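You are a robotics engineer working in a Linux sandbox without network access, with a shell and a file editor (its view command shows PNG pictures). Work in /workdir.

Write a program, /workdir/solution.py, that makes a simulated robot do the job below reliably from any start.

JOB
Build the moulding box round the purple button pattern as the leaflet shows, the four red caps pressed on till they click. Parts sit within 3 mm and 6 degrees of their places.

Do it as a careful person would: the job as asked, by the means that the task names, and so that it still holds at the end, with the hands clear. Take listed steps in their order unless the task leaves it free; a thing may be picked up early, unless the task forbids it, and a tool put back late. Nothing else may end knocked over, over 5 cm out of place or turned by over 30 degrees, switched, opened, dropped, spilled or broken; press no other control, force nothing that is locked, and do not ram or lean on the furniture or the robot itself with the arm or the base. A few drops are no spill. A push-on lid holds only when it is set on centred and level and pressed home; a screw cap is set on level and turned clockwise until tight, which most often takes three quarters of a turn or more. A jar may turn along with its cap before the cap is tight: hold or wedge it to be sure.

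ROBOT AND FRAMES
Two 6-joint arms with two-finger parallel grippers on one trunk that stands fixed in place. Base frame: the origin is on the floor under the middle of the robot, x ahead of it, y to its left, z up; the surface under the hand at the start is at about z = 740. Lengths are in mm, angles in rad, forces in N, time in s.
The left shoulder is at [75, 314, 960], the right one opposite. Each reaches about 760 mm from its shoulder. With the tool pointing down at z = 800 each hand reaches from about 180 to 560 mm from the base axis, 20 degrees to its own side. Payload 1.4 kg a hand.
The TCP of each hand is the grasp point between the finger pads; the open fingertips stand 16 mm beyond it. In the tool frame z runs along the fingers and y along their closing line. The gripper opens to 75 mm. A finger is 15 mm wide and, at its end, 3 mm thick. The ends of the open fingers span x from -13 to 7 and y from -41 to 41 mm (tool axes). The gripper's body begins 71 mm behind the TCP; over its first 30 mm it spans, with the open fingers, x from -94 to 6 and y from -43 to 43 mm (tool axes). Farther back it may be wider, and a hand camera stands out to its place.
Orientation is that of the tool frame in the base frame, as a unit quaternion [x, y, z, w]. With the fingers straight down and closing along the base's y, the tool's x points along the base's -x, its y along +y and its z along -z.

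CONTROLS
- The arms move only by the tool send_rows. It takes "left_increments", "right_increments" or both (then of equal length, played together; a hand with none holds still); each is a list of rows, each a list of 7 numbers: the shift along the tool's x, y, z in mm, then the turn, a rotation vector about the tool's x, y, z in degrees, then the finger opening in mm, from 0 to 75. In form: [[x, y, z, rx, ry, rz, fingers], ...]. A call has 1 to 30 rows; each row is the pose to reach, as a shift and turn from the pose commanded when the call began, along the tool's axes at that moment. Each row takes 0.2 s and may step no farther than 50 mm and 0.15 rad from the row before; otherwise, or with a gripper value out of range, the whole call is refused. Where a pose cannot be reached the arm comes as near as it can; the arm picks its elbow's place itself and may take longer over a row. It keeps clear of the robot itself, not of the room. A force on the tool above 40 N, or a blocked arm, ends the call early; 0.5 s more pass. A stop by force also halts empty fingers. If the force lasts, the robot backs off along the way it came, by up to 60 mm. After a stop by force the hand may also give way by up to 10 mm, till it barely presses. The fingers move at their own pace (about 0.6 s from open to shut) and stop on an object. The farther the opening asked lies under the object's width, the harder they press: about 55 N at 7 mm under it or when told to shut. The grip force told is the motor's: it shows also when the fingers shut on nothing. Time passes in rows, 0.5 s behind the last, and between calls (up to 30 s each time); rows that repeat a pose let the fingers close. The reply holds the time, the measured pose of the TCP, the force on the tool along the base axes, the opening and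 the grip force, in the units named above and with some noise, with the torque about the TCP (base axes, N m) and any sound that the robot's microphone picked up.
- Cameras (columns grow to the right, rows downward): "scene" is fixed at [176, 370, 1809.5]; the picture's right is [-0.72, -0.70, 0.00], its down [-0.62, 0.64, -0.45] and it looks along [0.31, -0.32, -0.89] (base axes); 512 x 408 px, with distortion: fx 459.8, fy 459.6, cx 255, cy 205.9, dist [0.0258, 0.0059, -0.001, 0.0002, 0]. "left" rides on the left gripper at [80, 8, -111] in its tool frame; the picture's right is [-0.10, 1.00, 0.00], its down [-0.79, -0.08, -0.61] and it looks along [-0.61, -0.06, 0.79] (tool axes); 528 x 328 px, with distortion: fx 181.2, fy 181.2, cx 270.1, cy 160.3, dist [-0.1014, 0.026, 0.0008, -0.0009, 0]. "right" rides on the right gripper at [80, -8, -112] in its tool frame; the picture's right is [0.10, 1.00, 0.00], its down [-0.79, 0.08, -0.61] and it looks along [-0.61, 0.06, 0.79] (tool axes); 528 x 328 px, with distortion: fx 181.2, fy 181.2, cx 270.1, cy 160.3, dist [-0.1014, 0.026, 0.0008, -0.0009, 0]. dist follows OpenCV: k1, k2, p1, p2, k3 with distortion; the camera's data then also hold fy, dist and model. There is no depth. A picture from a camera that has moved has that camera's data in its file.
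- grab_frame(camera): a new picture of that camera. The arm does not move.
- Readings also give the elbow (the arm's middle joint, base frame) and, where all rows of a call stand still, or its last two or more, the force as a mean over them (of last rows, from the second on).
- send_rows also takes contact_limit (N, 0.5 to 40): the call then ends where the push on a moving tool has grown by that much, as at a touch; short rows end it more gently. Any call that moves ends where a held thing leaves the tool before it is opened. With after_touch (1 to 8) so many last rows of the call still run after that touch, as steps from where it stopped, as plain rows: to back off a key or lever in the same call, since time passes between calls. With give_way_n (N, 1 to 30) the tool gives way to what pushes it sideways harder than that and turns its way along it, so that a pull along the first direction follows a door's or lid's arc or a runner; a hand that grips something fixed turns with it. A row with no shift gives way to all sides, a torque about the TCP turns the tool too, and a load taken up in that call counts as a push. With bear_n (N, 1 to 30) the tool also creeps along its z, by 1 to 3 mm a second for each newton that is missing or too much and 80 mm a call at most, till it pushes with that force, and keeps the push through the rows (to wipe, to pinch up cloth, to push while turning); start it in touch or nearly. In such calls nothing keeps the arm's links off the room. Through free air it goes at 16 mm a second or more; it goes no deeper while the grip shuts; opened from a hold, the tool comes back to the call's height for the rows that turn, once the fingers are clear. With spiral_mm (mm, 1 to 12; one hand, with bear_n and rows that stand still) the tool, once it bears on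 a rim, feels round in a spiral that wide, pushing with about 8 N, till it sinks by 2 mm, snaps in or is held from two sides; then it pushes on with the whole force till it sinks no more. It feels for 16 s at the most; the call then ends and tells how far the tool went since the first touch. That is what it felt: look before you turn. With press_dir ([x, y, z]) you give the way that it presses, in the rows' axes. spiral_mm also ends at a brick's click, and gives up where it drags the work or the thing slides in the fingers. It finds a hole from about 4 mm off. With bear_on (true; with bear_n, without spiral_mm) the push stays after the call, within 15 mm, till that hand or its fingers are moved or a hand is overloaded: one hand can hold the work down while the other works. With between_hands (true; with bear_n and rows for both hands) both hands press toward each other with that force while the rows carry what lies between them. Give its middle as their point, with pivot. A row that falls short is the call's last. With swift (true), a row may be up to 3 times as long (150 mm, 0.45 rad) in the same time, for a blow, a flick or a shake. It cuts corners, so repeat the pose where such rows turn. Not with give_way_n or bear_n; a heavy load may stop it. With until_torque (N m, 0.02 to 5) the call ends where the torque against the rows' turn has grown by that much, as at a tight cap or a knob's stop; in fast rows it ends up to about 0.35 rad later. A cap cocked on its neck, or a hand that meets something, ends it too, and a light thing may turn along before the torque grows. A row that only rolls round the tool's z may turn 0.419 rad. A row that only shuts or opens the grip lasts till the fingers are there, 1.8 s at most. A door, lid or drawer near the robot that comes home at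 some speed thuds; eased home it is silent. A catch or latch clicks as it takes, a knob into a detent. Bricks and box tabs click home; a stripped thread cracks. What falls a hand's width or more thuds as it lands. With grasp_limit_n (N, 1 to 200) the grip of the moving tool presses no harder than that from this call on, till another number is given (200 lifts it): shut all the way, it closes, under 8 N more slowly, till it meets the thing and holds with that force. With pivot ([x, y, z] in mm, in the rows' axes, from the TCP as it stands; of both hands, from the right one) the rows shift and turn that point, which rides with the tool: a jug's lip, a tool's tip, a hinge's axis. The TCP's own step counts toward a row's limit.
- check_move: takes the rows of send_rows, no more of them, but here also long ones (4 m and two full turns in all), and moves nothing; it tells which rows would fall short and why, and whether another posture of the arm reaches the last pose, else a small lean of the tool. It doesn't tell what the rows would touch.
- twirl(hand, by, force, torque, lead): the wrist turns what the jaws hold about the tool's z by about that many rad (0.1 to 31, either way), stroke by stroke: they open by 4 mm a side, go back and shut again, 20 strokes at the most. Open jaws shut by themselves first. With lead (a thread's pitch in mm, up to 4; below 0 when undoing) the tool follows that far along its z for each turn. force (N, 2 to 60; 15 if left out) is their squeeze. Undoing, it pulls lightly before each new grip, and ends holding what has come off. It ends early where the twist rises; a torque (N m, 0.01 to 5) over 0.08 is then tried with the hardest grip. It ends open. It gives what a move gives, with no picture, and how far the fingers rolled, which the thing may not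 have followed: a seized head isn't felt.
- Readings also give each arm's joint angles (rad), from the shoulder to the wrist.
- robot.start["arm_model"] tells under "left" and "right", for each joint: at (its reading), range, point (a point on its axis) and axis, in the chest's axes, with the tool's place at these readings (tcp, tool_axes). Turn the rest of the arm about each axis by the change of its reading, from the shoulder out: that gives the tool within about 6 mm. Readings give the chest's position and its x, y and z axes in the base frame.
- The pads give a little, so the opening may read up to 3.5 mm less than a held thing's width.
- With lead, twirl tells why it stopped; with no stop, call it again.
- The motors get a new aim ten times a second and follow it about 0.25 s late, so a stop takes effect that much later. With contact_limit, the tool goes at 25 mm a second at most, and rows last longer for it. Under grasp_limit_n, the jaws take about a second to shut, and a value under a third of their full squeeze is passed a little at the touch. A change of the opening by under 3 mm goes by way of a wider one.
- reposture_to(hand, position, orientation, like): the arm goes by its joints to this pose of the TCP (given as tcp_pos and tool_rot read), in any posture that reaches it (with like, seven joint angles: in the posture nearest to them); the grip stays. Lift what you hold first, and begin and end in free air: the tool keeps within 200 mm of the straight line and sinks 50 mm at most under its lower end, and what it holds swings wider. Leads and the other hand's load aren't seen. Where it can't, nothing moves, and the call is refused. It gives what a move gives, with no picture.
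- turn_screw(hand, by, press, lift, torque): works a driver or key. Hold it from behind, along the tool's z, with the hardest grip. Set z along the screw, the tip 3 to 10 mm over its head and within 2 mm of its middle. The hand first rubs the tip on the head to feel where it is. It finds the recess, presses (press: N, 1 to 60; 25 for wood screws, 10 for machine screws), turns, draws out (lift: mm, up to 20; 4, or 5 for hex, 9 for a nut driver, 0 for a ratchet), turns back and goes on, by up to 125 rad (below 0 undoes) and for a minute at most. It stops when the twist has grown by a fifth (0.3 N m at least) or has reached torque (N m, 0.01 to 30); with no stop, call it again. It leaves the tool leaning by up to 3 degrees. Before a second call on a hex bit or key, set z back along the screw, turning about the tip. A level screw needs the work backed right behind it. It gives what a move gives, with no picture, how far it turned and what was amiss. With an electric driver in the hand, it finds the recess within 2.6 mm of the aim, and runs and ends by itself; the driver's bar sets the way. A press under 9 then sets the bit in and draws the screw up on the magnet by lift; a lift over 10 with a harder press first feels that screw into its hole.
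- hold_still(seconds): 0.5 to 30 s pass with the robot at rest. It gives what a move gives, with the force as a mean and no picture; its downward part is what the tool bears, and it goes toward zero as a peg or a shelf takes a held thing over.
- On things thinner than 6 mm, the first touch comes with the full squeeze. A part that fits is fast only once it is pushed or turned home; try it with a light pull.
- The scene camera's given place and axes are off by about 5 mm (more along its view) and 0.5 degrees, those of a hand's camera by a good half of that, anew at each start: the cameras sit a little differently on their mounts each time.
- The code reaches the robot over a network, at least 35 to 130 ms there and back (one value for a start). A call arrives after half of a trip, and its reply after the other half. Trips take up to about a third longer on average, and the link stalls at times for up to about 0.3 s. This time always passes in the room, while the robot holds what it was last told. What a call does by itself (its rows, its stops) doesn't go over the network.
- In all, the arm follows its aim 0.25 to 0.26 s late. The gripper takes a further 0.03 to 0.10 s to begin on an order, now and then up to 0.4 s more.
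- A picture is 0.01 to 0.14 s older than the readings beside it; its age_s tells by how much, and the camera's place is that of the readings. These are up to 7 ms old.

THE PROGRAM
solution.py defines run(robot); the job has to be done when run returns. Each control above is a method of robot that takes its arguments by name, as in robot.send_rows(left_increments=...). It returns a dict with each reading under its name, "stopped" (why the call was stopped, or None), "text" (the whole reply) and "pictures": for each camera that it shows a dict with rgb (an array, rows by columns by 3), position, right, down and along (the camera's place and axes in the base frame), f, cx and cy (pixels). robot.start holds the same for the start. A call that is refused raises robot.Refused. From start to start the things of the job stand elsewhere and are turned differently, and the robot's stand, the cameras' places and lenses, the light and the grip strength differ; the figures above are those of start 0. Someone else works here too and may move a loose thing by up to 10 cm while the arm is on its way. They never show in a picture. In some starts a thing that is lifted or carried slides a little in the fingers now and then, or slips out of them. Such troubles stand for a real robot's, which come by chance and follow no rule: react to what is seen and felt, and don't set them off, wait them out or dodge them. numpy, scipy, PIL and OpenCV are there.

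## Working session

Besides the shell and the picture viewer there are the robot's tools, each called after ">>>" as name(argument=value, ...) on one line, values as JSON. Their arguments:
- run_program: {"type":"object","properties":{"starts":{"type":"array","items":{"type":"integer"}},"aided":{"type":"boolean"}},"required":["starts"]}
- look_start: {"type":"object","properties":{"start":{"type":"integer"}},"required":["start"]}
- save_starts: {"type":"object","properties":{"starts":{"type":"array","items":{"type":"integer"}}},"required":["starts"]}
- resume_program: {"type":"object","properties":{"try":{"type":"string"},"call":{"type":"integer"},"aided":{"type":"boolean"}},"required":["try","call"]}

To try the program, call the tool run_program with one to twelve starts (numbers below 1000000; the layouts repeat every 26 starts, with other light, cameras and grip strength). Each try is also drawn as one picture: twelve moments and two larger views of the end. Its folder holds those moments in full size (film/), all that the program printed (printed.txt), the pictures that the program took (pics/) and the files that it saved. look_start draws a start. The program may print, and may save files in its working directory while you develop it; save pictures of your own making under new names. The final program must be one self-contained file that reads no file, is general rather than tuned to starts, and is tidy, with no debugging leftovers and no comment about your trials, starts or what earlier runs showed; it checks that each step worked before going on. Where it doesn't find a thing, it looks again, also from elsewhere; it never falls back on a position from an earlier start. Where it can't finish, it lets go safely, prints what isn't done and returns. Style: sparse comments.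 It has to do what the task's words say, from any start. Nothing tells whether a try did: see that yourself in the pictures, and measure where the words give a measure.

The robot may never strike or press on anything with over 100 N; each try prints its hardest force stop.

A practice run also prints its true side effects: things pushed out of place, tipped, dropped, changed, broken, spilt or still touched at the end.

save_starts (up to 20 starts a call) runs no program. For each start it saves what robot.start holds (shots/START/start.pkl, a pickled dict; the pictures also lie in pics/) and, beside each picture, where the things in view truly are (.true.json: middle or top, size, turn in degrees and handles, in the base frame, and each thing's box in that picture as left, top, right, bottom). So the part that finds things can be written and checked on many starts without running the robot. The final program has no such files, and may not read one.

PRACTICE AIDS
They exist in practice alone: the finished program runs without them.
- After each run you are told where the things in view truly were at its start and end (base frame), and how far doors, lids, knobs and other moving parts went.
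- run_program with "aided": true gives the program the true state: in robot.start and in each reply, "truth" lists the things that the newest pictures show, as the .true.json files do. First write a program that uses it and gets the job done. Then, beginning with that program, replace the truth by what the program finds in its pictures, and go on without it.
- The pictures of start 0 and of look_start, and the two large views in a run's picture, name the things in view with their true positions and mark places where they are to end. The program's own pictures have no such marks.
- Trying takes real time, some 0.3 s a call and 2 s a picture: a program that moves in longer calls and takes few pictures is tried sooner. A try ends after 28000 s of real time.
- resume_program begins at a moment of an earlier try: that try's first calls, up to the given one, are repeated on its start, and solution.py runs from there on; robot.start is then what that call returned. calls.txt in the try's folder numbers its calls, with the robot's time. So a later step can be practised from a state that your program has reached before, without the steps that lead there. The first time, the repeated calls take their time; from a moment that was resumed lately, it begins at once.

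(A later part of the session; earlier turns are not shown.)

```bash
cd /workdir; cat src/9_job* src/x_log*
```

```text
# ---------------------------------------------------------------- the job

STEPS = ([("pattern", frame((0, 0, POCKET), turn(Z, -90)))]
         + [("cone", frame((x, y, PLATE))) for x, y in PEGS]
         + [("notched wall", frame((x, 0, PLATE), turn(Z, 90))) for x in (52, -52)]
         + [("short wall", frame((0, y, PLATE))) for y in (-68, 68)]
         + [("cap", frame((x, y, POST))) for x, y in POSTS]
         + [("bridge", frame((0, 0, PLATE + NOTCH - 4.6))), ("pin", frame((0, 0, POCKET + 16)))])


def tolerances(shift, degrees):
    return np.r_[np.ones(3) * shift, np.ones(3) * np.radians(degrees)]


def squeezed(kind, in_hand, grasp):
    """The part's pose in the tool's frame once the jaws have centred and aligned it."""
    axis = unit(in_hand[1, :3] * [1, 1, 0]) if kind.round else grasp[:3, 1]
    centre = apply(in_hand @ grasp, PINCH)
    return pivoted(centre, np.r_[0, -centre[1], 0, rotvec(swing(in_hand[:3, :3] @ axis, Y))]) @ in_hand


def misfit(kind, pose, seat):
    """How far a part is from its seat: sideways and upward in mm, and in degrees."""
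    offset = apply(pose, kind.middle) - apply(seat, kind.middle)
    turned = min(norm(gap(pose, seat @ spin)[3:]) for spin in kind.spins)
    return np.array([norm(offset[:2]), offset[2], angle(pose[:3, 2], Z) if kind.round else math.degrees(turned)])


class Job(Cell):
    def roomy(self, arm, tool, width, ground, extras):
        """The widest of these openings at which the fingers have room."""
        openings = [min(width + extra, 75) for extra in extras]
        return next((w for w in openings if room_cost(arm, tool[None], w, ground)[0] < 1), openings[-1])

    def gauge(self, arm, picture):
        """Measure how the held part sits between the jaws, and whether it has slid since it was taken."""
        tool, R = picture.tool, twice(picture.tool[:3, :3])
        body, still = Body(arm.held.kind.shape, tool @ arm.anchor, True), self.bench.bodies() + picture.robot[:1]
        best = None
        for shift, degrees, searches in ((0.7, 0.6, ()), (4, 6, (NARROW,)), (10, 15, (WIDE, NARROW))):
            spread = spread_of((shift, 0.25, shift), (0.4, degrees, 0.4))
            fit = Fit([(picture, [body], still)], apply(tool, PINCH), R @ spread @ R.T, (3, 2, 2), searches)
            note('gauge', shift, fit.quality, fit.count, deg(fit.nudge), 'sd', deg(np.sqrt(fit.spread.diagonal())))  #dbg
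            if fit.quality > 0.55 and (best is None or fit.quality > best.quality - 0.02):
                best, arm.in_hand = fit, inverse(tool) @ fit.motion @ body.pose
                slid = norm(fit.nudge[:3]) > 2 or norm(fit.nudge[3:]) > 0.03
                if searches and slid:
                    note('SLID')  #dbg
                    arm.anchor = arm.in_hand
                if fit.quality > 0.75 and (searches or not slid):
                    break
        keep(picture, arm, self.bench)  #dbg
        return best is not None

    def fetch(self, route):
        """Take the route's part. The arm that holds it, or None if things have turned out to lie otherwise."""
        part, kind, bench = route.part, route.kind, self.bench
        cost, arm, tool, index = route.first_grasp()
        grasp, width, planned = kind.grasps[0][index], kind.grasps[1][index], part.pose
        twisted = not kind.round and abs((inverse(planned) @ tool)[:3, 1] @ np.cross(grasp[:3, 1], Z)) > 0.25
        opening = 75 if twisted else self.roomy(arm, tool, width, route.ground, (18, 14, 10, 7))
        tips = apply(tool, hand_points(round(opening))[0])[:, 2].min()
        rise = max(apply(planned, kind.points)[:, 2].max() - tips + 12, 20)
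        note('FETCH', kind.name, arm.side, cost, part.middle, 'lean', angle(tool[:3, 2], -Z), 'opening', opening, 'rise', rise)  #dbg
        if not self.move(arm, shifted(tool, rise * Z), opening):
            arm.barred.append((tool, 8))
            return None
        pictures = [self.look(arm)]
        bench.review(pictures)
        if part.pose is None or not bench.locate(part, pictures):
            part.pose = None
            return None
        if np.abs(placed(np.array([part.pose, planned]), kind.points).T @ [1, -1]).max() > 5:
            return None
        tool = part.pose @ inverse(planned) @ tool
        tolerance, off = tolerances(1.5, 2.5), np.inf
        for _ in range(3 * arm.lower(tool, pace=8)):
            arm.settle(tool, PINCH, tolerance, tries=6)
            picture, planned = self.look(arm), part.pose
            if not bench.locate(part, pictures + [picture], 1.5):
                arm.follow(arm.column(arm.tool(), rise))
                return None
            tool = part.pose @ inverse(planned) @ tool
            off = np.abs(arm.errors(tool, PINCH, tolerance)[0]).max()
            if off < 1.3:
                break
        if off < 2.5:
            arm.rest(0)
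            arm.send([arm.command])
        note('shut', off, arm.opening, width)  #dbg
        if not width - 4.5 < arm.opening < width + 1.5:
            arm.barred.append((tool, 4))
            arm.rest(opening)
            arm.follow(arm.column(arm.tool(), rise))
            return None
        arm.held, arm.held_width = part, width
        arm.in_hand = squeezed(kind, inverse(arm.tool()) @ part.pose, grasp)
        bench.parts.remove(part)
        picture = self.look(arm, touching=True)
        arm.in_hand = arm.anchor = squeezed(kind, inverse(picture.tool) @ part.pose, grasp)
        self.gauge(arm, picture)
        arm.follow(arm.column(arm.tool(), 30))
        self.gauge(arm, self.look(arm))
        return arm

    def align(self, arm, goal, above, tolerance):
        """Hover with the held part where the shoulder will bring it to a pose."""
        for _ in range(5):
            taken = arm.in_hand
            self.gauge(arm, self.look(arm, True))
            tool, foot = goal @ inverse(arm.in_hand), arm.in_hand[:3, 3]
            error = arm.errors(tool, foot, tolerance, above)[0]
            note('ALIGN', deg(error * tolerance))  #dbg
            if np.abs(error).max() < 1.3:
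                break
            arm.settle(tool, foot, tolerance, above)

    def insert(self, arm, goal, seat):
        """Let the held part into its seat as far as the goal."""
        kind = arm.held.kind
        depth = max(kind.entry - (apply(goal, kind.points)[:, 2].min() - seat[2, 3]), 0)
        mouth = shifted(goal, depth * Z)
        tolerance = tolerances((0.3, 0.3, 2), (1.5, 1.5, 10) if kind.round else (0.6, 0.6, 0.25))
        self.move(arm, shifted(mouth, 12 * Z) @ inverse(arm.in_hand))
        self.gauge(arm, self.look(arm, True))
        for attempt in range(6):
            arm.lower(shifted(mouth, 5 * Z) @ inverse(arm.in_hand))
            self.align(arm, mouth, 4.5, tolerance)
            foot = arm.in_hand[:3, 3]
            arm.plunge(foot, apply(arm.tool(), foot)[2] - mouth[2, 3] + min(depth + 2, 7))
            note('PLUNGED read', deg(gap(arm.tool() @ arm.in_hand, mouth)))  #dbg
            picture = self.look(arm, True, True)
            self.gauge(arm, picture)
            sunk = mouth[2, 3] - apply(picture.tool, arm.in_hand[:3, 3])[2]
            note('PLUNGED', deg(gap(picture.tool @ arm.in_hand, mouth)))  #dbg
            if sunk > min(depth - 1.5, 2.5):
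                break
            arm.follow(arm.column(arm.tool(), 10), gently=True)
        arm.lower(goal @ inverse(arm.in_hand), 3)
        note('LOWERED read', deg(gap(arm.tool() @ arm.in_hand, goal)))  #dbg
        if kind.name == "cap":
            for force in (6, 12, 18, 24, 30):
                if arm.press(arm.in_hand[:3, 3], [force - 3, force]):
                    break
        arm.rest()
        picture = self.look(arm, True, True)
        self.gauge(arm, picture)
        note('LOWERED', deg(gap(picture.tool @ arm.in_hand, goal)))  #dbg

    def let_go(self, arm):
        part, tool = arm.held, arm.tool()
        opening = self.roomy(arm, tool, arm.held_width, self.bench.ground(), (14, 10, 7, 5))
        part.pose, arm.held = tool @ arm.in_hand, None
        self.bench.parts.append(part)
        arm.rest(opening)
        arm.follow(arm.column(arm.tool(), 40), gently=True)
        return part

    def deliver(self, arm, route):
        plan = route.release(arm, inverse(arm.in_hand), arm.held_width)
        tool, final = plan or (route.part.pose @ inverse(arm.in_hand), False)
        goal = tool @ arm.in_hand
        note('DELIVER', final, goal[:3, 3], 'tilt', angle(goal[:3, 2], Z), 'lean', angle(tool[:3, 2], -Z))  #dbg
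        if final:
            self.insert(arm, goal, route.seat)
        else:
            self.move(arm, shifted(goal, 16 * Z) @ inverse(arm.in_hand))
            self.gauge(arm, self.look(arm))
            self.align(arm, shifted(goal, 14 * Z), 4, tolerances((0.6, 0.6, 2), 1.5))
            arm.lower(goal @ inverse(arm.in_hand), 2)
        part = self.let_go(arm)
        if final:
            part.pose = min((route.seat @ spin for spin in part.kind.spins), key=lambda T: norm(gap(T, goal)[3:]))
            fit = self.bench.measure(part, [self.look(arm, True)], spread_of((1, 1, 3), 3), (NARROW,))
            off = misfit(part.kind, part.pose, route.seat)
            note('CHECK', part.kind.name, fit.quality, fit.count, off, deg(fit.nudge))  #dbg
            if fit.quality > 0.5 and (np.abs(off) < (2.2, 2.2, 4.5)).all():
                part.seat = route.seat
                return True
        else:
            part.pose = settled(part.kind, part.pose, self.bench.ground(part))
            self.bench.locate(part, [self.look(arm)])
        return False

    def loose(self, name):
        """The loose parts of a kind, looked for afresh if none is known."""
        def known():
            return [part for part in self.bench.standing() if part.kind.name == name and part.seat is None]
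        if not known():
            self.bench.discover([self.overview()])
        if not known():
            self.survey()
        if not known():
            raise Trouble(f"no loose {name} was found")
        return known()

    def fill(self, name, seat):
        for _ in range(10):
            try:
                route = next_route(self.arms, self.bench, self.loose(name), seat)
                if route is None:
                    raise Trouble(f"the {name} can't be brought to its place")
                arm = self.fetch(route)
                if arm and self.deliver(arm, route):
                    return
            except Dropped:
                note('DROPPED')  #dbg
                for arm in self.arms:
                    if arm.held:
                        self.bench.parts.append(Part(arm.held.kind))
                        arm.held = None
                        arm.follow(arm.column(arm.tool(), 40))
        raise Trouble(f"the {name} would not go into its place")


import pickle, time, traceback
np.set_printoptions(precision=2, suppress=True, linewidth=220)
class Tap:
    """Development only: records every call."""
    def __init__(self, robot):
        self.inner, self.start, self.Refused, self.log, self.calls = robot, robot.start, robot.Refused, [('start', {}, robot.start)], 0
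        self.file = open('trace.txt', 'w'); self.t = 0; self.truth = robot.start.get('truth'); self.kept = {}
    def __getattr__(self, name):
        if name.startswith('__'): raise AttributeError(name)
        def call(**kw):
            r = getattr(self.inner, name)(**kw); self.log.append((name, kw, r)); self.calls += 1
            self.t = r.get('time_s', self.t)
            if name == 'grab_frame': self.truth = r.get('truth')
            extra = [l for l in r['text'].split('\n') if not l.startswith(('left_', 'right_', 'left joints', 'right joints', 'time_s', 'chest', 'truth', 'stops so far')) and name != 'grab_frame']
            if extra: note('TEXT', ' | '.join(extra)[:400])
            return r
        return call
    def __reduce__(self): return (str, ('tap',))
TAP = None
def note(*a):
    if TAP: print(f'[{TAP.calls} {TAP.t:.0f}s]', *[f'{x:.2f}' if isinstance(x, float) else x for x in a], file=TAP.file, flush=True)
def keep(picture, arm, bench):
    if TAP: TAP.kept[TAP.calls] = dict(pose=picture.pose, side=arm and arm.side, tool=arm and picture.pose @ inverse(arm.mount), opening=arm and arm.opening, q=arm and arm.q, balance=arm and arm.balance,
        held=arm and arm.held and (arm.held.kind.name, arm.in_hand), parts=[(p.kind.name, p.pose, p.seat is not None) for p in bench.parts])
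def logged(f):
    def run(robot):
        global TAP
        TAP = Tap(robot)
        try: f(TAP)
        except BaseException:
            note(traceback.format_exc()); print(traceback.format_exc()[-600:])
        finally:
            pickle.dump((TAP.log, TAP.kept), open('log.pkl', 'wb')); print('cpu', round(time.process_time()), 'calls', TAP.calls)
    return run
def deg(v): return np.asarray(v) * [1, 1, 1, 57.3, 57.3, 57.3]
def _kind(name): return KINDS[name]
class _P(pickle.Pickler):
    def persistent_id(self, o): return 'robot' if isinstance(o, Tap) else ('kind', o.name) if isinstance(o, Kind) else ('cls', o.__name__) if isinstance(o, type) and globals().get(o.__name__) is o else None
class _U(pickle.Unpickler):
    def persistent_load(self, i): return TAP if i == 'robot' else KINDS[i[1]] if i[0] == 'kind' else globals()[i[1]]
def checkpoint(job, k):
    fixture, job.bench.fixture = job.bench.fixture, None
    with open(f'state_{k}_{TAP.calls}.pkl', 'wb') as f: _P(f).dump(job)
    job.bench.fixture = fixture
def restore(path):
    job = _U(open(path, 'rb')).load(); job.bench.fixture = Ground([Body(BOARD), Body(BASE)])
    if TAP: TAP.calls = int(path.split('_')[-1][:-4]); open(f'first_{TAP.calls}', 'w')
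    return job
```

```bash
cd /workdir; cat src/4_vision*
```

```text
# ---------------------------------------------------------------- pictures

CHROMA_TESTS = {
    "red": lambda warm, tint: (tint > 0.5) & (warm > 1.1),
    "green": lambda warm, tint: (tint < -0.45) & (warm < 0.75),
    "yellow": lambda warm, tint: (warm - 3 * tint > 1.6) & (warm > 0.75) & (tint < 0.05),
    "blue": lambda warm, tint: (warm < -0.12) & (tint < 0.25) & (tint > -0.4),
    "purple": lambda warm, tint: (tint > 0.3) & (warm < 0.5),
    "grey": lambda warm, tint: (np.abs(warm - 0.06) < 0.25) & (np.abs(tint) < 0.2),
    "board": lambda warm, tint: (np.abs(warm - 0.7) < 0.3) & (np.abs(tint) < 0.2),
}
WIDE, NARROW = (12, 10, 8, 6, 5), (5, 4, 3, 2.5, 2)
RNG = np.random.default_rng(0)


def features(rgb):
    """Log brightness and two chroma channels."""
    rgb = np.asarray(rgb, np.float32)
    r, g, b = rgb[..., 0], rgb[..., 1], rgb[..., 2]
    total = r + g + b + 36
    return np.stack([np.log(total), 6 * (r - g) / total, 6 * (b - (r + g) / 2) / total], -1)


def sample(image, uv):
    grid = np.asarray(uv, np.float32).reshape(len(uv), -1, 2)
    values = cv2.remap(image, grid, None, cv2.INTER_LINEAR, borderMode=cv2.BORDER_REPLICATE)
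    return values.reshape(uv.shape[:-1] + image.shape[2:])


class Picture:
    """One camera frame. Its pose has x to the right, y down and z along the view."""

    def __init__(self, data, balance=(1, 1, 1)):
        self.raw = np.asarray(data["rgb"], np.float32)
        self.rebalance(balance)
        self.size = np.array(self.raw.shape[1::-1])
        self.focal = np.array([data["f"], data.get("fy", data["f"])], float)
        self.centre = np.array([data["cx"], data["cy"]], float)
        self.dist = np.array(data.get("dist", np.zeros(5)), float)
        axes = Rotation.from_matrix(np.array([data["right"], data["down"], data["along"]]).T).as_matrix()
        self.read = frame(data["position"], axes)
        self.pose, self.robot = self.read.copy(), []

    def rebalance(self, balance):
        self.rgb = self.raw * np.float32(balance)
        self.features = features(self.rgb)
        chroma = cv2.GaussianBlur(self.features, (0, 0), 0.6)[..., 1:]
        self.warm, self.tint = chroma @ np.float32([0.53, -0.85]), chroma @ np.float32([0.85, 0.53])

    def coloured(self, colour):
        """1 where the picture has that colour, else 0."""
        return np.float32(CHROMA_TESTS[colour](self.warm, self.tint))

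    def grid(self, step):
        u, v = (np.arange(0, n, step) + (step - 1) / 2 for n in self.size)
        return np.stack(np.meshgrid(u, v), -1)

    def stuff(self, bodies, step=4):
        """What the model shows at each pixel; -1 for nothing."""
        uv = self.grid(step)
        _, body, stuff, _ = cast(self.pose[:3, 3], self.rays(uv.reshape(-1, 2)), bodies)
        coarse = np.where(body < 0, -1, stuff).reshape(uv.shape[:2])
        return coarse.repeat(step, 0).repeat(step, 1)[:self.size[1], :self.size[0]]

    def bend(self, xy):
        k1, k2, p1, p2, k3 = self.dist
        x, y = xy[..., 0], xy[..., 1]
        r2 = x * x + y * y
        radial = 1 + r2 * (k1 + r2 * (k2 + r2 * k3))
        return np.stack([x * radial + 2 * p1 * x * y + p2 * (r2 + 2 * x * x),
                         y * radial + 2 * p2 * x * y + p1 * (r2 + 2 * y * y)], -1)

    def pixels(self, points):
        local = apply(inverse(self.pose), points)
        xy = np.clip(local[..., :2] / np.maximum(local[..., 2:], 1.0), -3, 3)
        return np.where(local[..., 2:] > 15, self.bend(xy) * self.focal + self.centre, -1e4)

    def slopes(self, points):
        """Change of each point's pixel with its position."""
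        return np.stack([self.pixels(points + 0.05 * a) - self.pixels(points - 0.05 * a) for a in np.eye(3)], -1) * 10

    def rays(self, uv):
        goal = np.clip((np.asarray(uv, float) - self.centre) / self.focal, -1.8, 1.8)
        xy = goal.copy()
        for _ in range(9):
            xy += (goal - self.bend(xy)) * 0.9
        return unit(np.concatenate([xy, np.ones_like(xy[..., :1])], -1)) @ self.pose[:3, :3].T

    def inside(self, uv, margin=3):
        return ((uv > margin) & (uv < self.size - 1 - margin)).all(-1)

    def on_level(self, uv, z):
        rays, eye = self.rays(uv), self.pose[:3, 3]
        return eye + rays * ((z - eye[2]) / np.minimum(rays[..., 2], -1e-3))[..., None]


def cast(eye, rays, bodies):
    """Distance, body, stuff and normal of each ray's first hit; body -1 where there is none."""
    n = len(rays)
    depth, body, stuff, normal = np.full(n, np.inf), np.full(n, -1), np.zeros(n, int), np.tile(Z, (n, 1))
    for i, b in enumerate(bodies):
        R = b.pose[:3, :3]
        d, which, facing = b.shape.cast((eye - b.pose[:3, 3]) @ R, rays @ R)
        hit = d < depth
        depth[hit], body[hit], stuff[hit], normal[hit] = d[hit], i, b.shape.stuffs[which[hit]], facing[hit] @ R.T
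    return depth, body, stuff, normal


class Edges:
    """Points on the model's visible edges, with the colour step that the picture should show there."""

    def __init__(self, picture, bodies, spacing=3.0):
        eye = picture.pose[:3, 3]
        ends, body, solid, pitch = [], [], [], []
        for i, b in enumerate(bodies):
            if b.marked:
                lines, owner = b.shape.outline(apply(inverse(b.pose), eye))
                ends.append(apply(b.pose, lines))
                body.append(np.full(len(lines), i))
                solid.append(owner)
                pitch.append(np.clip(b.shape.radii[owner] / 50, 0.6, 2.5) * spacing)
        ends, body, solid, pitch = (np.concatenate(a) for a in (ends, body, solid, pitch))
        line, share = self.spread(picture, ends, pitch)
        points = ends[line, 0] + (ends[line, 1] - ends[line, 0]) * share[:, None]
        uv = picture.pixels(points)
        keep = picture.inside(uv)
        keep[keep] = cast(eye, unit(points[keep] - eye), bodies)[0] > np.linalg.norm(points[keep] - eye, axis=1) - 0.6
        line, self.points, self.uv = line[keep], points[keep], uv[keep]
        self.body, self.solid = body[line], solid[line]
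        self.slopes = picture.slopes(self.points)
        self.tangent = unit(np.einsum("nij,nj->ni", self.slopes, ends[line, 1] - ends[line, 0]))
        self.normal = self.tangent[:, ::-1] * [1, -1]
        self.describe(picture, bodies)

    @staticmethod
    def spread(picture, ends, pitch):
        """Shares along the lines that lie about evenly spaced in the picture."""
        cuts = np.ceil(np.linalg.norm(ends[:, 1] - ends[:, 0], axis=1) / 25).astype(int)
        line = np.repeat(np.arange(len(ends)), cuts)
        start = (np.arange(len(line)) - np.repeat(np.cumsum(cuts) - cuts, cuts)) / cuts[line]
        a, b = (picture.pixels(ends[line, 0] + (ends[line, 1] - ends[line, 0]) * s[:, None])
                for s in (start, start + 1 / cuts[line]))
        shown = picture.inside(a, -60) & picture.inside(b, -60)
        length = np.where(shown, np.linalg.norm(b - a, axis=1) / pitch[line], 0)
        total = np.cumsum(length)
        marks = np.arange(0.5, total[-1], 1.0) if len(total) else np.zeros(0)
        piece = np.searchsorted(total, marks)
        return line[piece], start[piece] + (1 - (total[piece] - marks) / length[piece]) / cuts[line[piece]]

    def describe(self, picture, bodies):
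        probes = self.uv[:, None] + self.normal[:, None] * np.array([-0.5, 0.5, -1.8, 1.8])[:, None]
        _, body, stuff, normal = cast(picture.pose[:3, 3], picture.rays(probes.reshape(-1, 2)), bodies)
        shade = np.where(stuff == STUFF.index("paper"), 1, 0.58 + 0.42 * np.clip(normal[:, 2], -0.4, 1))
        look = features(PALETTE[stuff] * shade[:, None]).reshape(-1, 4, 3)
        body, stuff = body.reshape(-1, 4), stuff.reshape(-1, 4)
        self.step = look[:, 1] - look[:, 0]
        self.contrast = np.linalg.norm(self.step, axis=1)
        plain = np.linalg.norm(look[:, 2:] - look[:, :2], axis=2).max(1) < 0.5 * self.contrast
        on_hand = (stuff[:, :2] == STUFF.index("finger")).all(1)
        self.select(plain & (self.contrast > 0.25) & (body[:, :2] >= 0).all(1) & ~on_hand)

    def select(self, keep):
        for name, value in list(vars(self).items()):
            setattr(self, name, value[keep])

    def motion(self, about):
        """Change of each pixel as the point is nudged about a centre: n x 2 x 6."""
        arm = self.points - about
        return np.concatenate([self.slopes, np.cross(arm[:, None], self.slopes)], -1)

    def find(self, picture, reach):
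        """Offsets along the normals to the picture's edges, and whether there is one."""
        s = np.arange(-reach - 2.5, reach + 2.6, 0.5)
        line = self.uv[:, None] + self.normal[:, None] * s[:, None]
        rgb = sum(sample(picture.rgb, line + t * self.tangent[:, None]) for t in (-0.7, 0, 0.7)) / 3
        look = features(rgb)
        rise = (look[:, 4:] - look[:, :-4]) @ (self.step / self.contrast[:, None] ** 2)[:, :, None]
        rise = rise[:, 3:-3, 0]
        score = np.minimum(rise, 0.6 + 0.1 * rise) * np.exp(-0.5 * (s[5:-5] / (1.2 * reach)) ** 2)
        rows, k = np.arange(len(rgb)), score.argmax(1)
        found = rise[rows, k] > 0.22
        window = rgb[rows[:, None], k[:, None] + np.arange(11)]
        change = window[:, 8:10].mean(1) - window[:, 1:3].mean(1)
        change -= 0.5 * change.mean(1, keepdims=True)
        slope = np.einsum("nkc,nc->nk", window[:, 2:] - window[:, :-2], unit(change))
        slope = np.maximum(slope - 0.35 * slope[:, 2:7].max(1, keepdims=True), 0) + 1e-9
        bloom = 0.35 * np.clip(look[rows, k + 9, 0] - look[rows, k + 1, 0], -1.6, 1.6)
        return s[k + 5] + slope @ np.arange(-2, 2.1, 0.5) / slope.sum(1) + bloom, found


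def search(picture, edges, about, spread, blurs, hidden, tries=400):
    """The nudge of the edges, within the given covariance, that lays them best on the picture."""
    some = RNG.permutation(len(edges.uv))[:320]
    arm, normal = (edges.points[some] - about).astype(np.float32), edges.normal[some].astype(np.float32)
    step = (edges.step[some] / edges.contrast[some, None] ** 2).astype(np.float32)
    root, view = np.linalg.cholesky(spread + 1e-12 * np.eye(6)), picture.pose[:3, :3]
    draws = RNG.normal(size=(3 * tries, 6))
    draws[0] = 0
    for blur in blurs:
        image = cv2.GaussianBlur(picture.features, (0, 0), blur * 0.7)
        image[hidden] = np.nan
        nudges = draws @ root.T
        R = (view.T @ Rotation.from_rotvec(nudges[:, 3:]).as_matrix()).astype(np.float32)
        t = ((about + nudges[:, :3] - picture.pose[:3, 3]) @ view).astype(np.float32)
        local = arm @ R.transpose(0, 2, 1) + t[:, None]
        uv = picture.bend(local[..., :2] / np.maximum(local[..., 2:], 10)) * np.float32(picture.focal)
        uv += np.float32(picture.centre)
        rise = ((sample(image, uv + normal * blur) - sample(image, uv - normal * blur)) * step).sum(-1)
        rise = np.where(picture.inside(uv, 1) & np.isfinite(rise), np.clip(rise, -0.2, 0.7), 0.12)
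        score = rise.mean(1) - 0.002 * (draws ** 2).sum(1)
        elite = draws[np.argsort(-score)[:tries // 20]]
        jitter = np.cov(elite.T) * 0.5 + 0.002 * np.eye(6)
        parents = elite[(RNG.random(tries) ** 2 * len(elite)).astype(int)]
        draws = np.vstack([elite[:5], parents + RNG.multivariate_normal(np.zeros(6), jitter, tries)])
    return root @ elite[0]


def robust_step(design, offsets, found, information, pull, scale, noise=0.8):
    """Robust least squares with a prior that pulls the step toward pull."""
    step = np.zeros(design.shape[1])
    for width in (2 * scale, 1.4 * scale, scale, scale):
        weight = found / (1 + ((offsets - design @ step) / width) ** 2) ** 2 / noise ** 2
        total = design.T @ (design * weight[:, None]) + information
        step = np.linalg.solve(total, design.T @ (weight * offsets) + information @ pull)
    return step, total, offsets - design @ step


class Fit:
    """The motion that lays bodies' edges on pictures. Each view is (picture, moving bodies, still bodies)."""

    def __init__(self, views, about, spread, reaches=(3, 2), searches=()):
        self.about, self.nudge, self.spread = about, np.zeros(6), spread
        self.quality, self.count = 0.0, 0
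        for k, blurs in enumerate(searches):
            picture = views[-1][0]
            edges = self.edges(*views[-1], 4)
            if len(edges.uv) >= 12:
                hidden = cv2.dilate(np.uint8(picture.stuff(picture.robot) >= 0), np.ones((7, 7))) > 0
                self.advance(search(picture, edges, about + self.nudge[:3], spread / 8 ** k, blurs, hidden))
        for reach in reaches:
            rows = [self.rows(view, reach) for view in views]
            design, offsets, found = (np.concatenate(column) for column in zip(*rows))
            if len(offsets) < 8:
                return
            step, total, rest = robust_step(design, offsets, found, np.linalg.inv(spread), -self.nudge, 0.4 * reach)
            self.advance(step)
            self.spread, self.count = np.linalg.inv(total), len(offsets)
            self.quality = float(np.mean(found & (np.abs(rest) < 1)))

    @property
    def motion(self):
        return pivoted(self.about, self.nudge)

    def advance(self, step):
        self.nudge = np.r_[self.nudge[:3] + step[:3], rotvec(rotation(step[3:]) @ rotation(self.nudge[3:]))]

    def edges(self, picture, moving, still, spacing):
        return Edges(picture, [body.moved(self.motion) for body in moving] + still, spacing)

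    def rows(self, view, reach):
        edges = self.edges(*view, 3 if len(view[1]) > 1 else 2)
        if not len(edges.uv):
            return np.zeros((0, 6)), np.zeros(0), np.zeros(0, bool)
        design = np.einsum("ni,nij->nj", edges.normal, edges.motion(self.about + self.nudge[:3]))
        return design, *edges.find(view[0], reach)


class Patch:
    """The piece of a picture round a place, as evidence for or against a part's silhouette there."""

    CELLS = 72

    def __init__(self, picture, kind, place, others):
        self.picture, self.kind = picture, kind
        eye, middle = picture.pose[:3, 3], picture.pixels(place)
        half = min(np.linalg.norm(picture.slopes(place), 2) * (1.3 * kind.radius + 14), 260)
        self.corner, self.step = middle - half, 2 * half / self.CELLS
        uv = self.corner + self.step * np.stack(np.meshgrid(*[np.arange(self.CELLS)] * 2), -1)
        rays = picture.rays(uv.reshape(-1, 2))
        depth, body, stuff, _ = cast(eye, rays, others + picture.robot)
        height = eye[2] + rays[:, 2] * np.minimum(depth, 1e4)
        hidden = (depth < norm(place - eye)) & (height > max(place[2] - kind.middle[2] + 2, 2))
        stuff = np.where(body < 0, -1, stuff).reshape(uv.shape[:2])
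        vote = 2 * sample(picture.coloured(kind.colour), uv) - 1
        alike = [kind.colour, "paper"] + (["post", "steel", "plate", "finger", "table"] if kind.colour == "grey" else [])
        doubtful = cv2.dilate(np.uint8(np.isin(stuff, [STUFF.index(s) for s in alike])), np.ones((3, 3))) > 0
        vote[doubtful] = np.minimum(vote[doubtful], 0)
        table = stuff == STUFF.index("table")
        if kind.colour == "grey" and table.any():
            light = sample(picture.features, uv)[..., 0]
            vote[table] += np.clip((np.median(light[table]) - light[table] - 0.08) * 4, -0.3, 0.3)
        vote[(hidden.reshape(vote.shape) & (vote < 0)) | ~picture.inside(uv, 0)] = 0
        self.vote = np.float32(vote)

    def silhouettes(self, poses):
        outlines = [np.int32(16 * np.clip((self.picture.pixels(placed(poses, s.corners)) - self.corner) / self.step,
                                          -500, 500)) for s in self.kind.shape.solids if s.marked]
        for hulls in zip(*outlines):
            canvas = np.zeros(self.vote.shape, np.uint8)
            for hull in hulls:
                cv2.fillConvexPoly(canvas, cv2.convexHull(hull), 1, cv2.LINE_8, 4)
            yield canvas

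    def scores(self, poses):
        return np.array([np.vdot(self.vote, canvas) for canvas in self.silhouettes(poses)])

    def tally(self, pose):
        """Shares of the silhouette that speak for the part and against it."""
        votes = self.vote[next(self.silhouettes(pose[None])) > 0]
        return np.array([np.maximum(votes, 0).sum(), np.maximum(-votes, 0).sum()]) / max(len(votes), 1)
```

```bash
cd /workdir; cat src/5_bench* src/7_cell*
```

```text
# ---------------------------------------------------------------- the bench

class Part:
    def __init__(self, kind, pose=None):
        self.kind, self.pose, self.seat = kind, pose, None

    @property
    def middle(self):
        return apply(self.pose, self.kind.middle)

    def body(self, marked=False):
        return Body(self.kind.shape, self.pose, marked)


def varied(kind, pose, nudges):
    """The pose nudged about the part's middle in several ways."""
    motions = np.tile(np.eye(4), (len(nudges), 1, 1))
    middle = apply(pose, kind.middle)
    motions[:, :3, :3] = Rotation.from_rotvec(nudges[:, 3:]).as_matrix()
    motions[:, :3, 3] = middle + nudges[:, :3] - motions[:, :3, :3] @ middle
    return motions @ pose


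def dropped(kind, poses, ground):
    poses = poses.copy()
    poses[..., 2, 3] += ground.lift(placed(poses, kind.points))
    return poses


def settled(kind, pose, ground):
    """The pose in which the part comes to rest if it may tip but not slide."""
    a = np.arange(16) * math.pi / 8
    tips = np.vstack([np.zeros(6), np.c_[np.zeros((16, 3)), np.cos(a), np.sin(a), 0 * a]])
    for degrees in (5, 2, 0.7):
        for _ in range(9):
            options = dropped(kind, varied(kind, pose, tips * math.radians(degrees)), ground)
            best = np.argmin(options[:, 2, :3] @ kind.middle + options[:, 2, 3] + 0.01 * tips.any(1))
            pose = options[best]
            if best == 0:
                break
    up = pose[:3, np.abs(pose[2, :3]).argmax()]
    if angle(up, Z * up[2]) < 1.3:
        pose = dropped(kind, varied(kind, pose, np.r_[0, 0, 0, rotvec(swing(up, Z * up[2]))][None])[0], ground)
    return pose


def find_base(picture):
    """A rough frame of the base in the robot's, from the colours of the plate, the racked walls and the board."""
    light, board = picture.features[..., 0], picture.coloured("board")
    blue = np.clip((np.median(picture.warm) - picture.warm - 0.25) * 3, 0, 1)
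    white = np.clip((light - cv2.GaussianBlur(light, (0, 0), 25)) * 4, -1, 1)
    around = [(x, y, 0) for x in range(-180, 120, 30) for y in range(-350, 351, 50) if abs(x) > 100 or abs(y) > 110]
    clues = [(blue, 3.0, [(x, RACK_Y + y, 38) for x in sum(RACKS.values(), ()) for y in range(-40, 41, 16)]),
             (white, 1.0, [(x, y, PLATE) for x in range(-75, 76, 25) for y in range(-90, 91, 30)]),
             (-white, 0.7, [(x, y, 55) for x, y in POSTS]), (board, 1.0, around)]
    places = np.array(list(itertools.product(range(360, 760, 10), range(-300, 301, 10), [BENCH_LEVEL])))
    images = [cv2.GaussianBlur(image, (0, 0), 2) for image, _, _ in clues]
    options = []
    for degrees in range(-24, 25, 6):
        score = np.full(len(places), -abs(degrees) / 200)
        for image, (_, weight, points) in zip(images, clues):
            uv = picture.pixels(places[:, None] + np.array(points) @ turn(Z, degrees).T)
            score += weight * (sample(image, uv) * picture.inside(uv)).mean(1)
        options.append((score.max(), degrees, score.argmax()))
    _, degrees, best = max(options)
    return frame(places[best], turn(Z, degrees))


class Bench:
    """What is known of the things on the bench."""

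    def __init__(self):
        counts = {"pattern": 1, "cone": 2, "cap": 4, "bridge": 1, "pin": 1}
        self.parts = [Part(KINDS[name]) for name, count in counts.items() for _ in range(count)]
        self.parts += [Part(KINDS[name], frame((x, RACK_Y, 0), turn(Z, 90))) for name in RACKS for x in RACKS[name]]
        self.fixture = Ground([Body(BOARD), Body(BASE)])

    def standing(self, *skip):
        return [part for part in self.parts if part.pose is not None and part not in skip]

    def bodies(self, *skip):
        return [Body(BOARD), Body(BASE)] + [part.body() for part in self.standing(*skip)]

    def ground(self, *skip):
        return Ground([part.body() for part in self.standing(*skip)], self.fixture)

    def register(self, picture, spread, base_only=False):
        """Fit the picture's camera to the board and the base."""
        bodies = self.bodies()
        bodies[0].marked, bodies[1].marked = not base_only, True
        doubt = 180 * math.sqrt(spread[3:, 3:].trace() + spread[:3, :3].trace() / max(picture.pose[2, 3], 150) ** 2)
        doubt *= picture.focal[0] / 180
        searches = (WIDE, NARROW) if doubt > 6 else (NARROW,) if doubt > 2.5 else ()
        return Fit([(picture, bodies, picture.robot)], picture.pose[:3, 3], spread, (4, 3, 2)[not searches:], searches)

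    def white_balance(self, picture, before):
        """Gains that give the board its known colour, if enough of it shows."""
        uv = picture.grid(16).reshape(-1, 2)
        _, body, stuff, _ = cast(picture.pose[:3, 3], picture.rays(uv), self.bodies() + picture.robot)
        seen = sample(picture.raw, uv)[(body >= 0) & (stuff == STUFF.index("board"))]
        seen = seen[(seen.max(1) < 250) & (seen.min(1) > 25)]
        if len(seen) < 25:
            return before
        gains = np.array(COLOURS["board"]) / np.median(seen / seen.sum(1, keepdims=True), axis=0)
        return gains / gains.mean()

    def patches(self, part, place, pictures):
        others = self.bodies(part)
        return [Patch(p, part.kind, place, others) for p in pictures if p.inside(p.pixels(place), -10)]

    def shows(self, picture, part):
        """Shares of the part's silhouette in which the picture has its colour, and has not."""
        return sum((patch.tally(part.pose) for patch in self.patches(part, part.middle, [picture])), np.zeros(2))

    def blobs(self, picture, kind):
        """Pixels in the middle of spots of a part's colour that nothing known accounts for."""
        bodies = self.bodies() + picture.robot
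        mask = np.uint8(picture.coloured(kind.colour))
        if kind.colour == "grey":
            stuff, light = picture.stuff(bodies), picture.features[..., 0]
            dark = np.uint8(light < cv2.medianBlur(np.uint8(light * 36), 51) / 36 - 0.12)
            board, table = (cv2.erode(np.uint8(stuff == STUFF.index(s)), np.ones((7, 7))) for s in ("board", "table"))
            mask = cv2.morphologyEx(mask & (board | table & dark), cv2.MORPH_OPEN, np.ones((3, 3)))
        _, labels, stats, _ = cv2.connectedComponentsWithStats(mask)
        for label in 1 + np.argsort(-stats[1:, 4])[:40]:
            uv = RNG.permutation(np.argwhere(labels == label))[:50, ::-1].astype(float)
            eye, rays = picture.pose[:3, 3], picture.rays(uv)
            depth, body, stuff, _ = cast(eye, rays, bodies)
            new = (body >= 0) & ~np.isin(stuff, [STUFF.index(s) for s in (kind.colour, "paper", "finger")])
            if new.mean() > 0.3:
                behind = np.median(eye + rays[new] * depth[new, None], axis=0)
                area = stats[label, 4] * new.mean() / np.linalg.norm(picture.slopes(behind), 2) ** 2
                if area > 0.2 * kind.radius ** 2 and behind[0] < 300 and abs(behind[1]) < 600:
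                    yield uv[new].mean(0), min(max(behind[2], 0), PLATE)

    def guess(self, part, picture, uv, level, pictures):
        """The resting pose near a spot that best matches the silhouettes in all pictures."""
        kind, ground = part.kind, self.ground(part)
        options = []
        for rest in kind.rests:
            height = -((kind.points - kind.middle) @ rest[2]).min()
            place = picture.on_level(uv, level + height)
            patches = self.patches(part, place, pictures)
            spins = [0] if kind.round and abs(rest[2, 2]) > 0.9 else range(0, 360 if kind.round else 180, 15)
            poses = np.array([frame(place, turn(Z, a) @ rest) @ frame(-kind.middle) for a in spins])
            for rounds in range(7):
                poses = dropped(kind, poses, ground)
                poses = poses[np.argsort(-sum(patch.scores(poses) for patch in patches))[:3]]
                if rounds in (2, 4):
                    poses = np.array([settled(kind, pose, ground) for pose in poses])
                sigma = np.array([1, 1, 0, 0, 0, 0.7 / kind.radius]) * kind.radius / 3 * 0.6 ** rounds
                poses = np.vstack([varied(kind, pose, np.vstack([np.zeros(6), RNG.normal(size=(14, 6)) * sigma]))
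                                   for pose in poses])
            pose = settled(kind, poses[0], ground)
            tallies = np.array([patch.tally(pose) for patch in patches])
            score = sum(patch.scores(pose[None])[0] for patch in patches) * (1.08 if rest[2, 2] > 0.9 else 1)
            if tallies[:, 0].max() > 0.2 and tallies[:, 0].sum() > 2.5 * tallies[:, 1].sum():
                options.append((score, len(options), pose))
        return max(options)[2] if options else None

    def discover(self, pictures):
        """Look in these pictures for the parts whose places aren't known."""
        for picture, kind in itertools.product(pictures, KINDS.values()):
            missing = [part for part in self.parts if part.kind is kind and part.pose is None]
            for uv, level in self.blobs(picture, kind) if missing else ():
                pose = self.guess(missing[0], picture, uv, level, pictures)
                if pose is not None:
                    part = missing.pop(0)
                    part.pose = pose
                    note('found', kind.name, part.middle, angle(pose[:3, 2], Z))  #dbg
                    if not missing:
                        break

    def measure(self, part, pictures, spread, searches=()):
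        """Fit the part's edges; its pose is taken over if they agree."""
        views = [(p, [part.body(True)], self.bodies(part) + p.robot) for p in pictures]
        fit = Fit(views, part.middle, spread, (4, 3, 2), searches)
        if fit.quality > 0.5:
            part.pose = fit.motion @ part.pose
        return fit

    def locate(self, part, pictures, doubt=5.0):
        """Measure a part that lies within some millimetres of where it is thought to. False if it doesn't show there."""
        before = part.pose
        fit = self.measure(part, pictures, spread_of((doubt, doubt, 0.6), (2, 2, 2 * doubt)), (WIDE, NARROW)[doubt < 3:])
        note('locate', part.kind.name, fit.quality, fit.count, deg(fit.nudge))  #dbg
        rest = settled(part.kind, part.pose, self.ground(part))
        if fit.quality > 0.5 and angle(rest[:3, 2], part.pose[:3, 2]) < 5 and abs(rest[2, 3] - part.pose[2, 3]) < 3:
            part.pose, level = rest, np.abs(rest[2, :3]).max() > 0.9999
            fit = self.measure(part, pictures, spread_of((2, 2, 0.15 if level else 0.6), (0.3, 0.3, 3) if level else 2))
            note('  again', fit.quality, fit.count, deg(fit.nudge), part.middle, angle(part.pose[:3, 2], Z))  #dbg
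        if fit.quality < 0.6:
            part.pose = before
        return fit.quality >= 0.6

    def review(self, pictures):
        """Check the loose parts against new pictures, and look in them for those that have been moved."""
        unseen = []
        for part in self.standing():
            if part.seat is None:
                pro, con = max((self.shows(picture, part) for picture in pictures), key=sum)
                if con > 0.4 and con > 2 * pro:
                    note('gone', part.kind.name, part.middle, pro, con)  #dbg
                    part.pose = None
                elif pro < 0.15:
                    unseen.append(part)
        self.discover(pictures)


# ---------------------------------------------------------------- looking round

class Cell:
    """The robot at its bench."""

    SURVEY = {"left": [(-20, 40), (30, 245), (-150, 130), (-120, 310)],
              "right": [(-20, -40), (70, -290), (-150, -120), (-130, -330)]}

    def __init__(self, robot):
        self.robot, self.bench = robot, Bench()
        self.arms = [Arm(robot, side) for side in SIDES]
        self.scene_pose, self.scene_balance = None, np.ones(3)

    def other(self, arm):
        return self.arms[arm is self.arms[0]]

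    def home(self, arm):
        """A posture beside the bench, out of the other arm's and the scene camera's way."""
        sign = 1 if arm.side == "left" else -1
        return arm.kin.solve(frame((215, sign * 520, 975), tool_down(sign * 35)))

    def park(self, arm):
        if norm(arm.q - self.home(arm)) > 0.15:
            arm.travel(arm.tool(self.home(arm)), self.bench.ground())

    def move(self, arm, pose, width=None):
        self.park(self.other(arm))
        return arm.travel(pose, self.bench.ground(), width)

    def overview(self):
        """A picture from the scene camera, fitted to the bench."""
        picture = Picture(self.robot.grab_frame(camera="scene")["pictures"]["scene"], self.scene_balance)
        if self.scene_pose is not None:
            picture.pose = self.scene_pose
            picture.robot = [body for arm in self.arms for body in arm.bodies(True)]
        return picture

    def orient(self):
        """Find the base in the scene camera's picture, else in the hands'."""
        for arm in self.arms:
            arm.follow(np.linspace(arm.q, self.home(arm), 10)[1:])
            arm.repose(self.home(arm))
        scene = self.overview()
        for picture in itertools.chain([scene], map(self.glance, self.arms)):
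            picture.pose = inverse(find_base(picture)) @ picture.read
            swivel = np.r_[np.cross(Z, picture.pose[:3, 3]), Z] * 0.05
            spread = spread_of((10, 10, 6), 0.5 if picture is scene else 4) + np.outer(swivel, swivel)
            fit = self.bench.register(picture, spread)
            if fit.quality > 0.45:
                picture.pose = inverse(fit.motion) @ picture.pose
                break
        else:
            raise Trouble("the base was not found")
        stand = picture.pose @ inverse(picture.read)
        for arm in self.arms:
            arm.calibration.stand = stand.copy()
        self.scene_pose = scene.pose = stand @ scene.read
        self.scene_balance = self.bench.white_balance(scene, self.scene_balance)

    def glance(self, arm):
        """A hand camera's picture of the bench from high up, before anything is known."""
        sign = 1 if arm.side == "left" else -1
        arm.follow(np.linspace(arm.q, arm.kin.solve(frame((400, sign * 190, 1030), tool_down(-sign * 15, 30))), 16)[1:])
        return arm.shoot()

    def look(self, arm, base_only=False, touching=False):
        """A picture from the hand, fitted to the bench. With the hand free it also improves the arm's calibration."""
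        picture = arm.shoot()
        picture.pose, spread = arm.calibration.expect(arm.q, arm.way)
        picture.robot = arm.bodies()
        fit = self.bench.register(picture, spread + touching * spread_of(1.2, 0.5), base_only)
        picture.fitted = fit.quality > 0.55 and fit.count > 30
        if picture.fitted:
            correction = inverse(fit.motion)
            if not touching:
                arm.calibration.update(gap(correction @ picture.pose, picture.pose), fit.spread)
            picture.pose, picture.robot = correction @ picture.pose, [body.moved(correction) for body in picture.robot]
            arm.balance = self.bench.white_balance(picture, arm.balance)
            picture.rebalance(arm.balance)
        picture.tool = picture.pose @ inverse(arm.mount)
        note('look', arm.side, 'q', fit.quality, fit.count, deg(fit.nudge), 'sd', deg(np.sqrt(fit.spread.diagonal()))); keep(picture, arm, self.bench)  #dbg
        return picture

    def vantage(self, arm, target, distance, *skip):
        """A pose from which the hand's camera sees the target past the fingers."""
        ground, shoulder = self.bench.ground(), apply(arm.calibration.stand, arm.kin.base)
        choices = np.array(list(itertools.product(range(-60, 61, 20), range(-10, 51, 10), (1, 1.25, 1.6))))
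        sight = unit([-0.33, 0, 0.94])
        poses = np.array([frame(target, tool_down(heading(target - shoulder) + off, lean))
                          @ frame(-arm.mount[:3, 3] - sight * distance * far) for off, lean, far in choices])
        slack = arm.kin.slack(arm.rough_joints(poses))
        points = placed(poses, arm.points())
        room = ground.clearance(points).min(1)
        cost = np.abs(choices - [0, 10, 1]) @ [0.01, 0.02, 2] + np.maximum(0.3 - slack, 0) * 10 + (24 - room) / 4
        cost += 100 * ((slack < 0.12) | (room < 12) | (apply(inverse(arm.calibration.stand), points)[..., 0].min(1) < 120))
        eyes = (poses @ arm.mount)[:, :3, 3]
        line = target + (eyes - target)[:, None] * np.linspace(0.05, 0.6, 40)[:, None]
        cost += 5 * (self.bench.ground(*skip).clearance(line).min(1) < 2)
        return poses[cost.argmin()] if cost.min() < 100 else None

    def survey(self):
        """Calibrate both arms and find the loose parts."""
        pictures = []
        for arm in self.arms:
            for target, width in zip(self.SURVEY[arm.side], (75, 40, 8, 24)):
                pose = self.vantage(arm, np.array([*target, 10.0]), 300)
                if pose is not None:
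                    self.move(arm, pose, width)
                    picture = self.look(arm)
                    if picture.fitted:
                        arm.fit_fingers(picture, self.bench.bodies())
                        pictures.append(picture)
        self.park(self.arms[1])
        self.bench.discover(pictures + [self.overview()])
        return pictures
```

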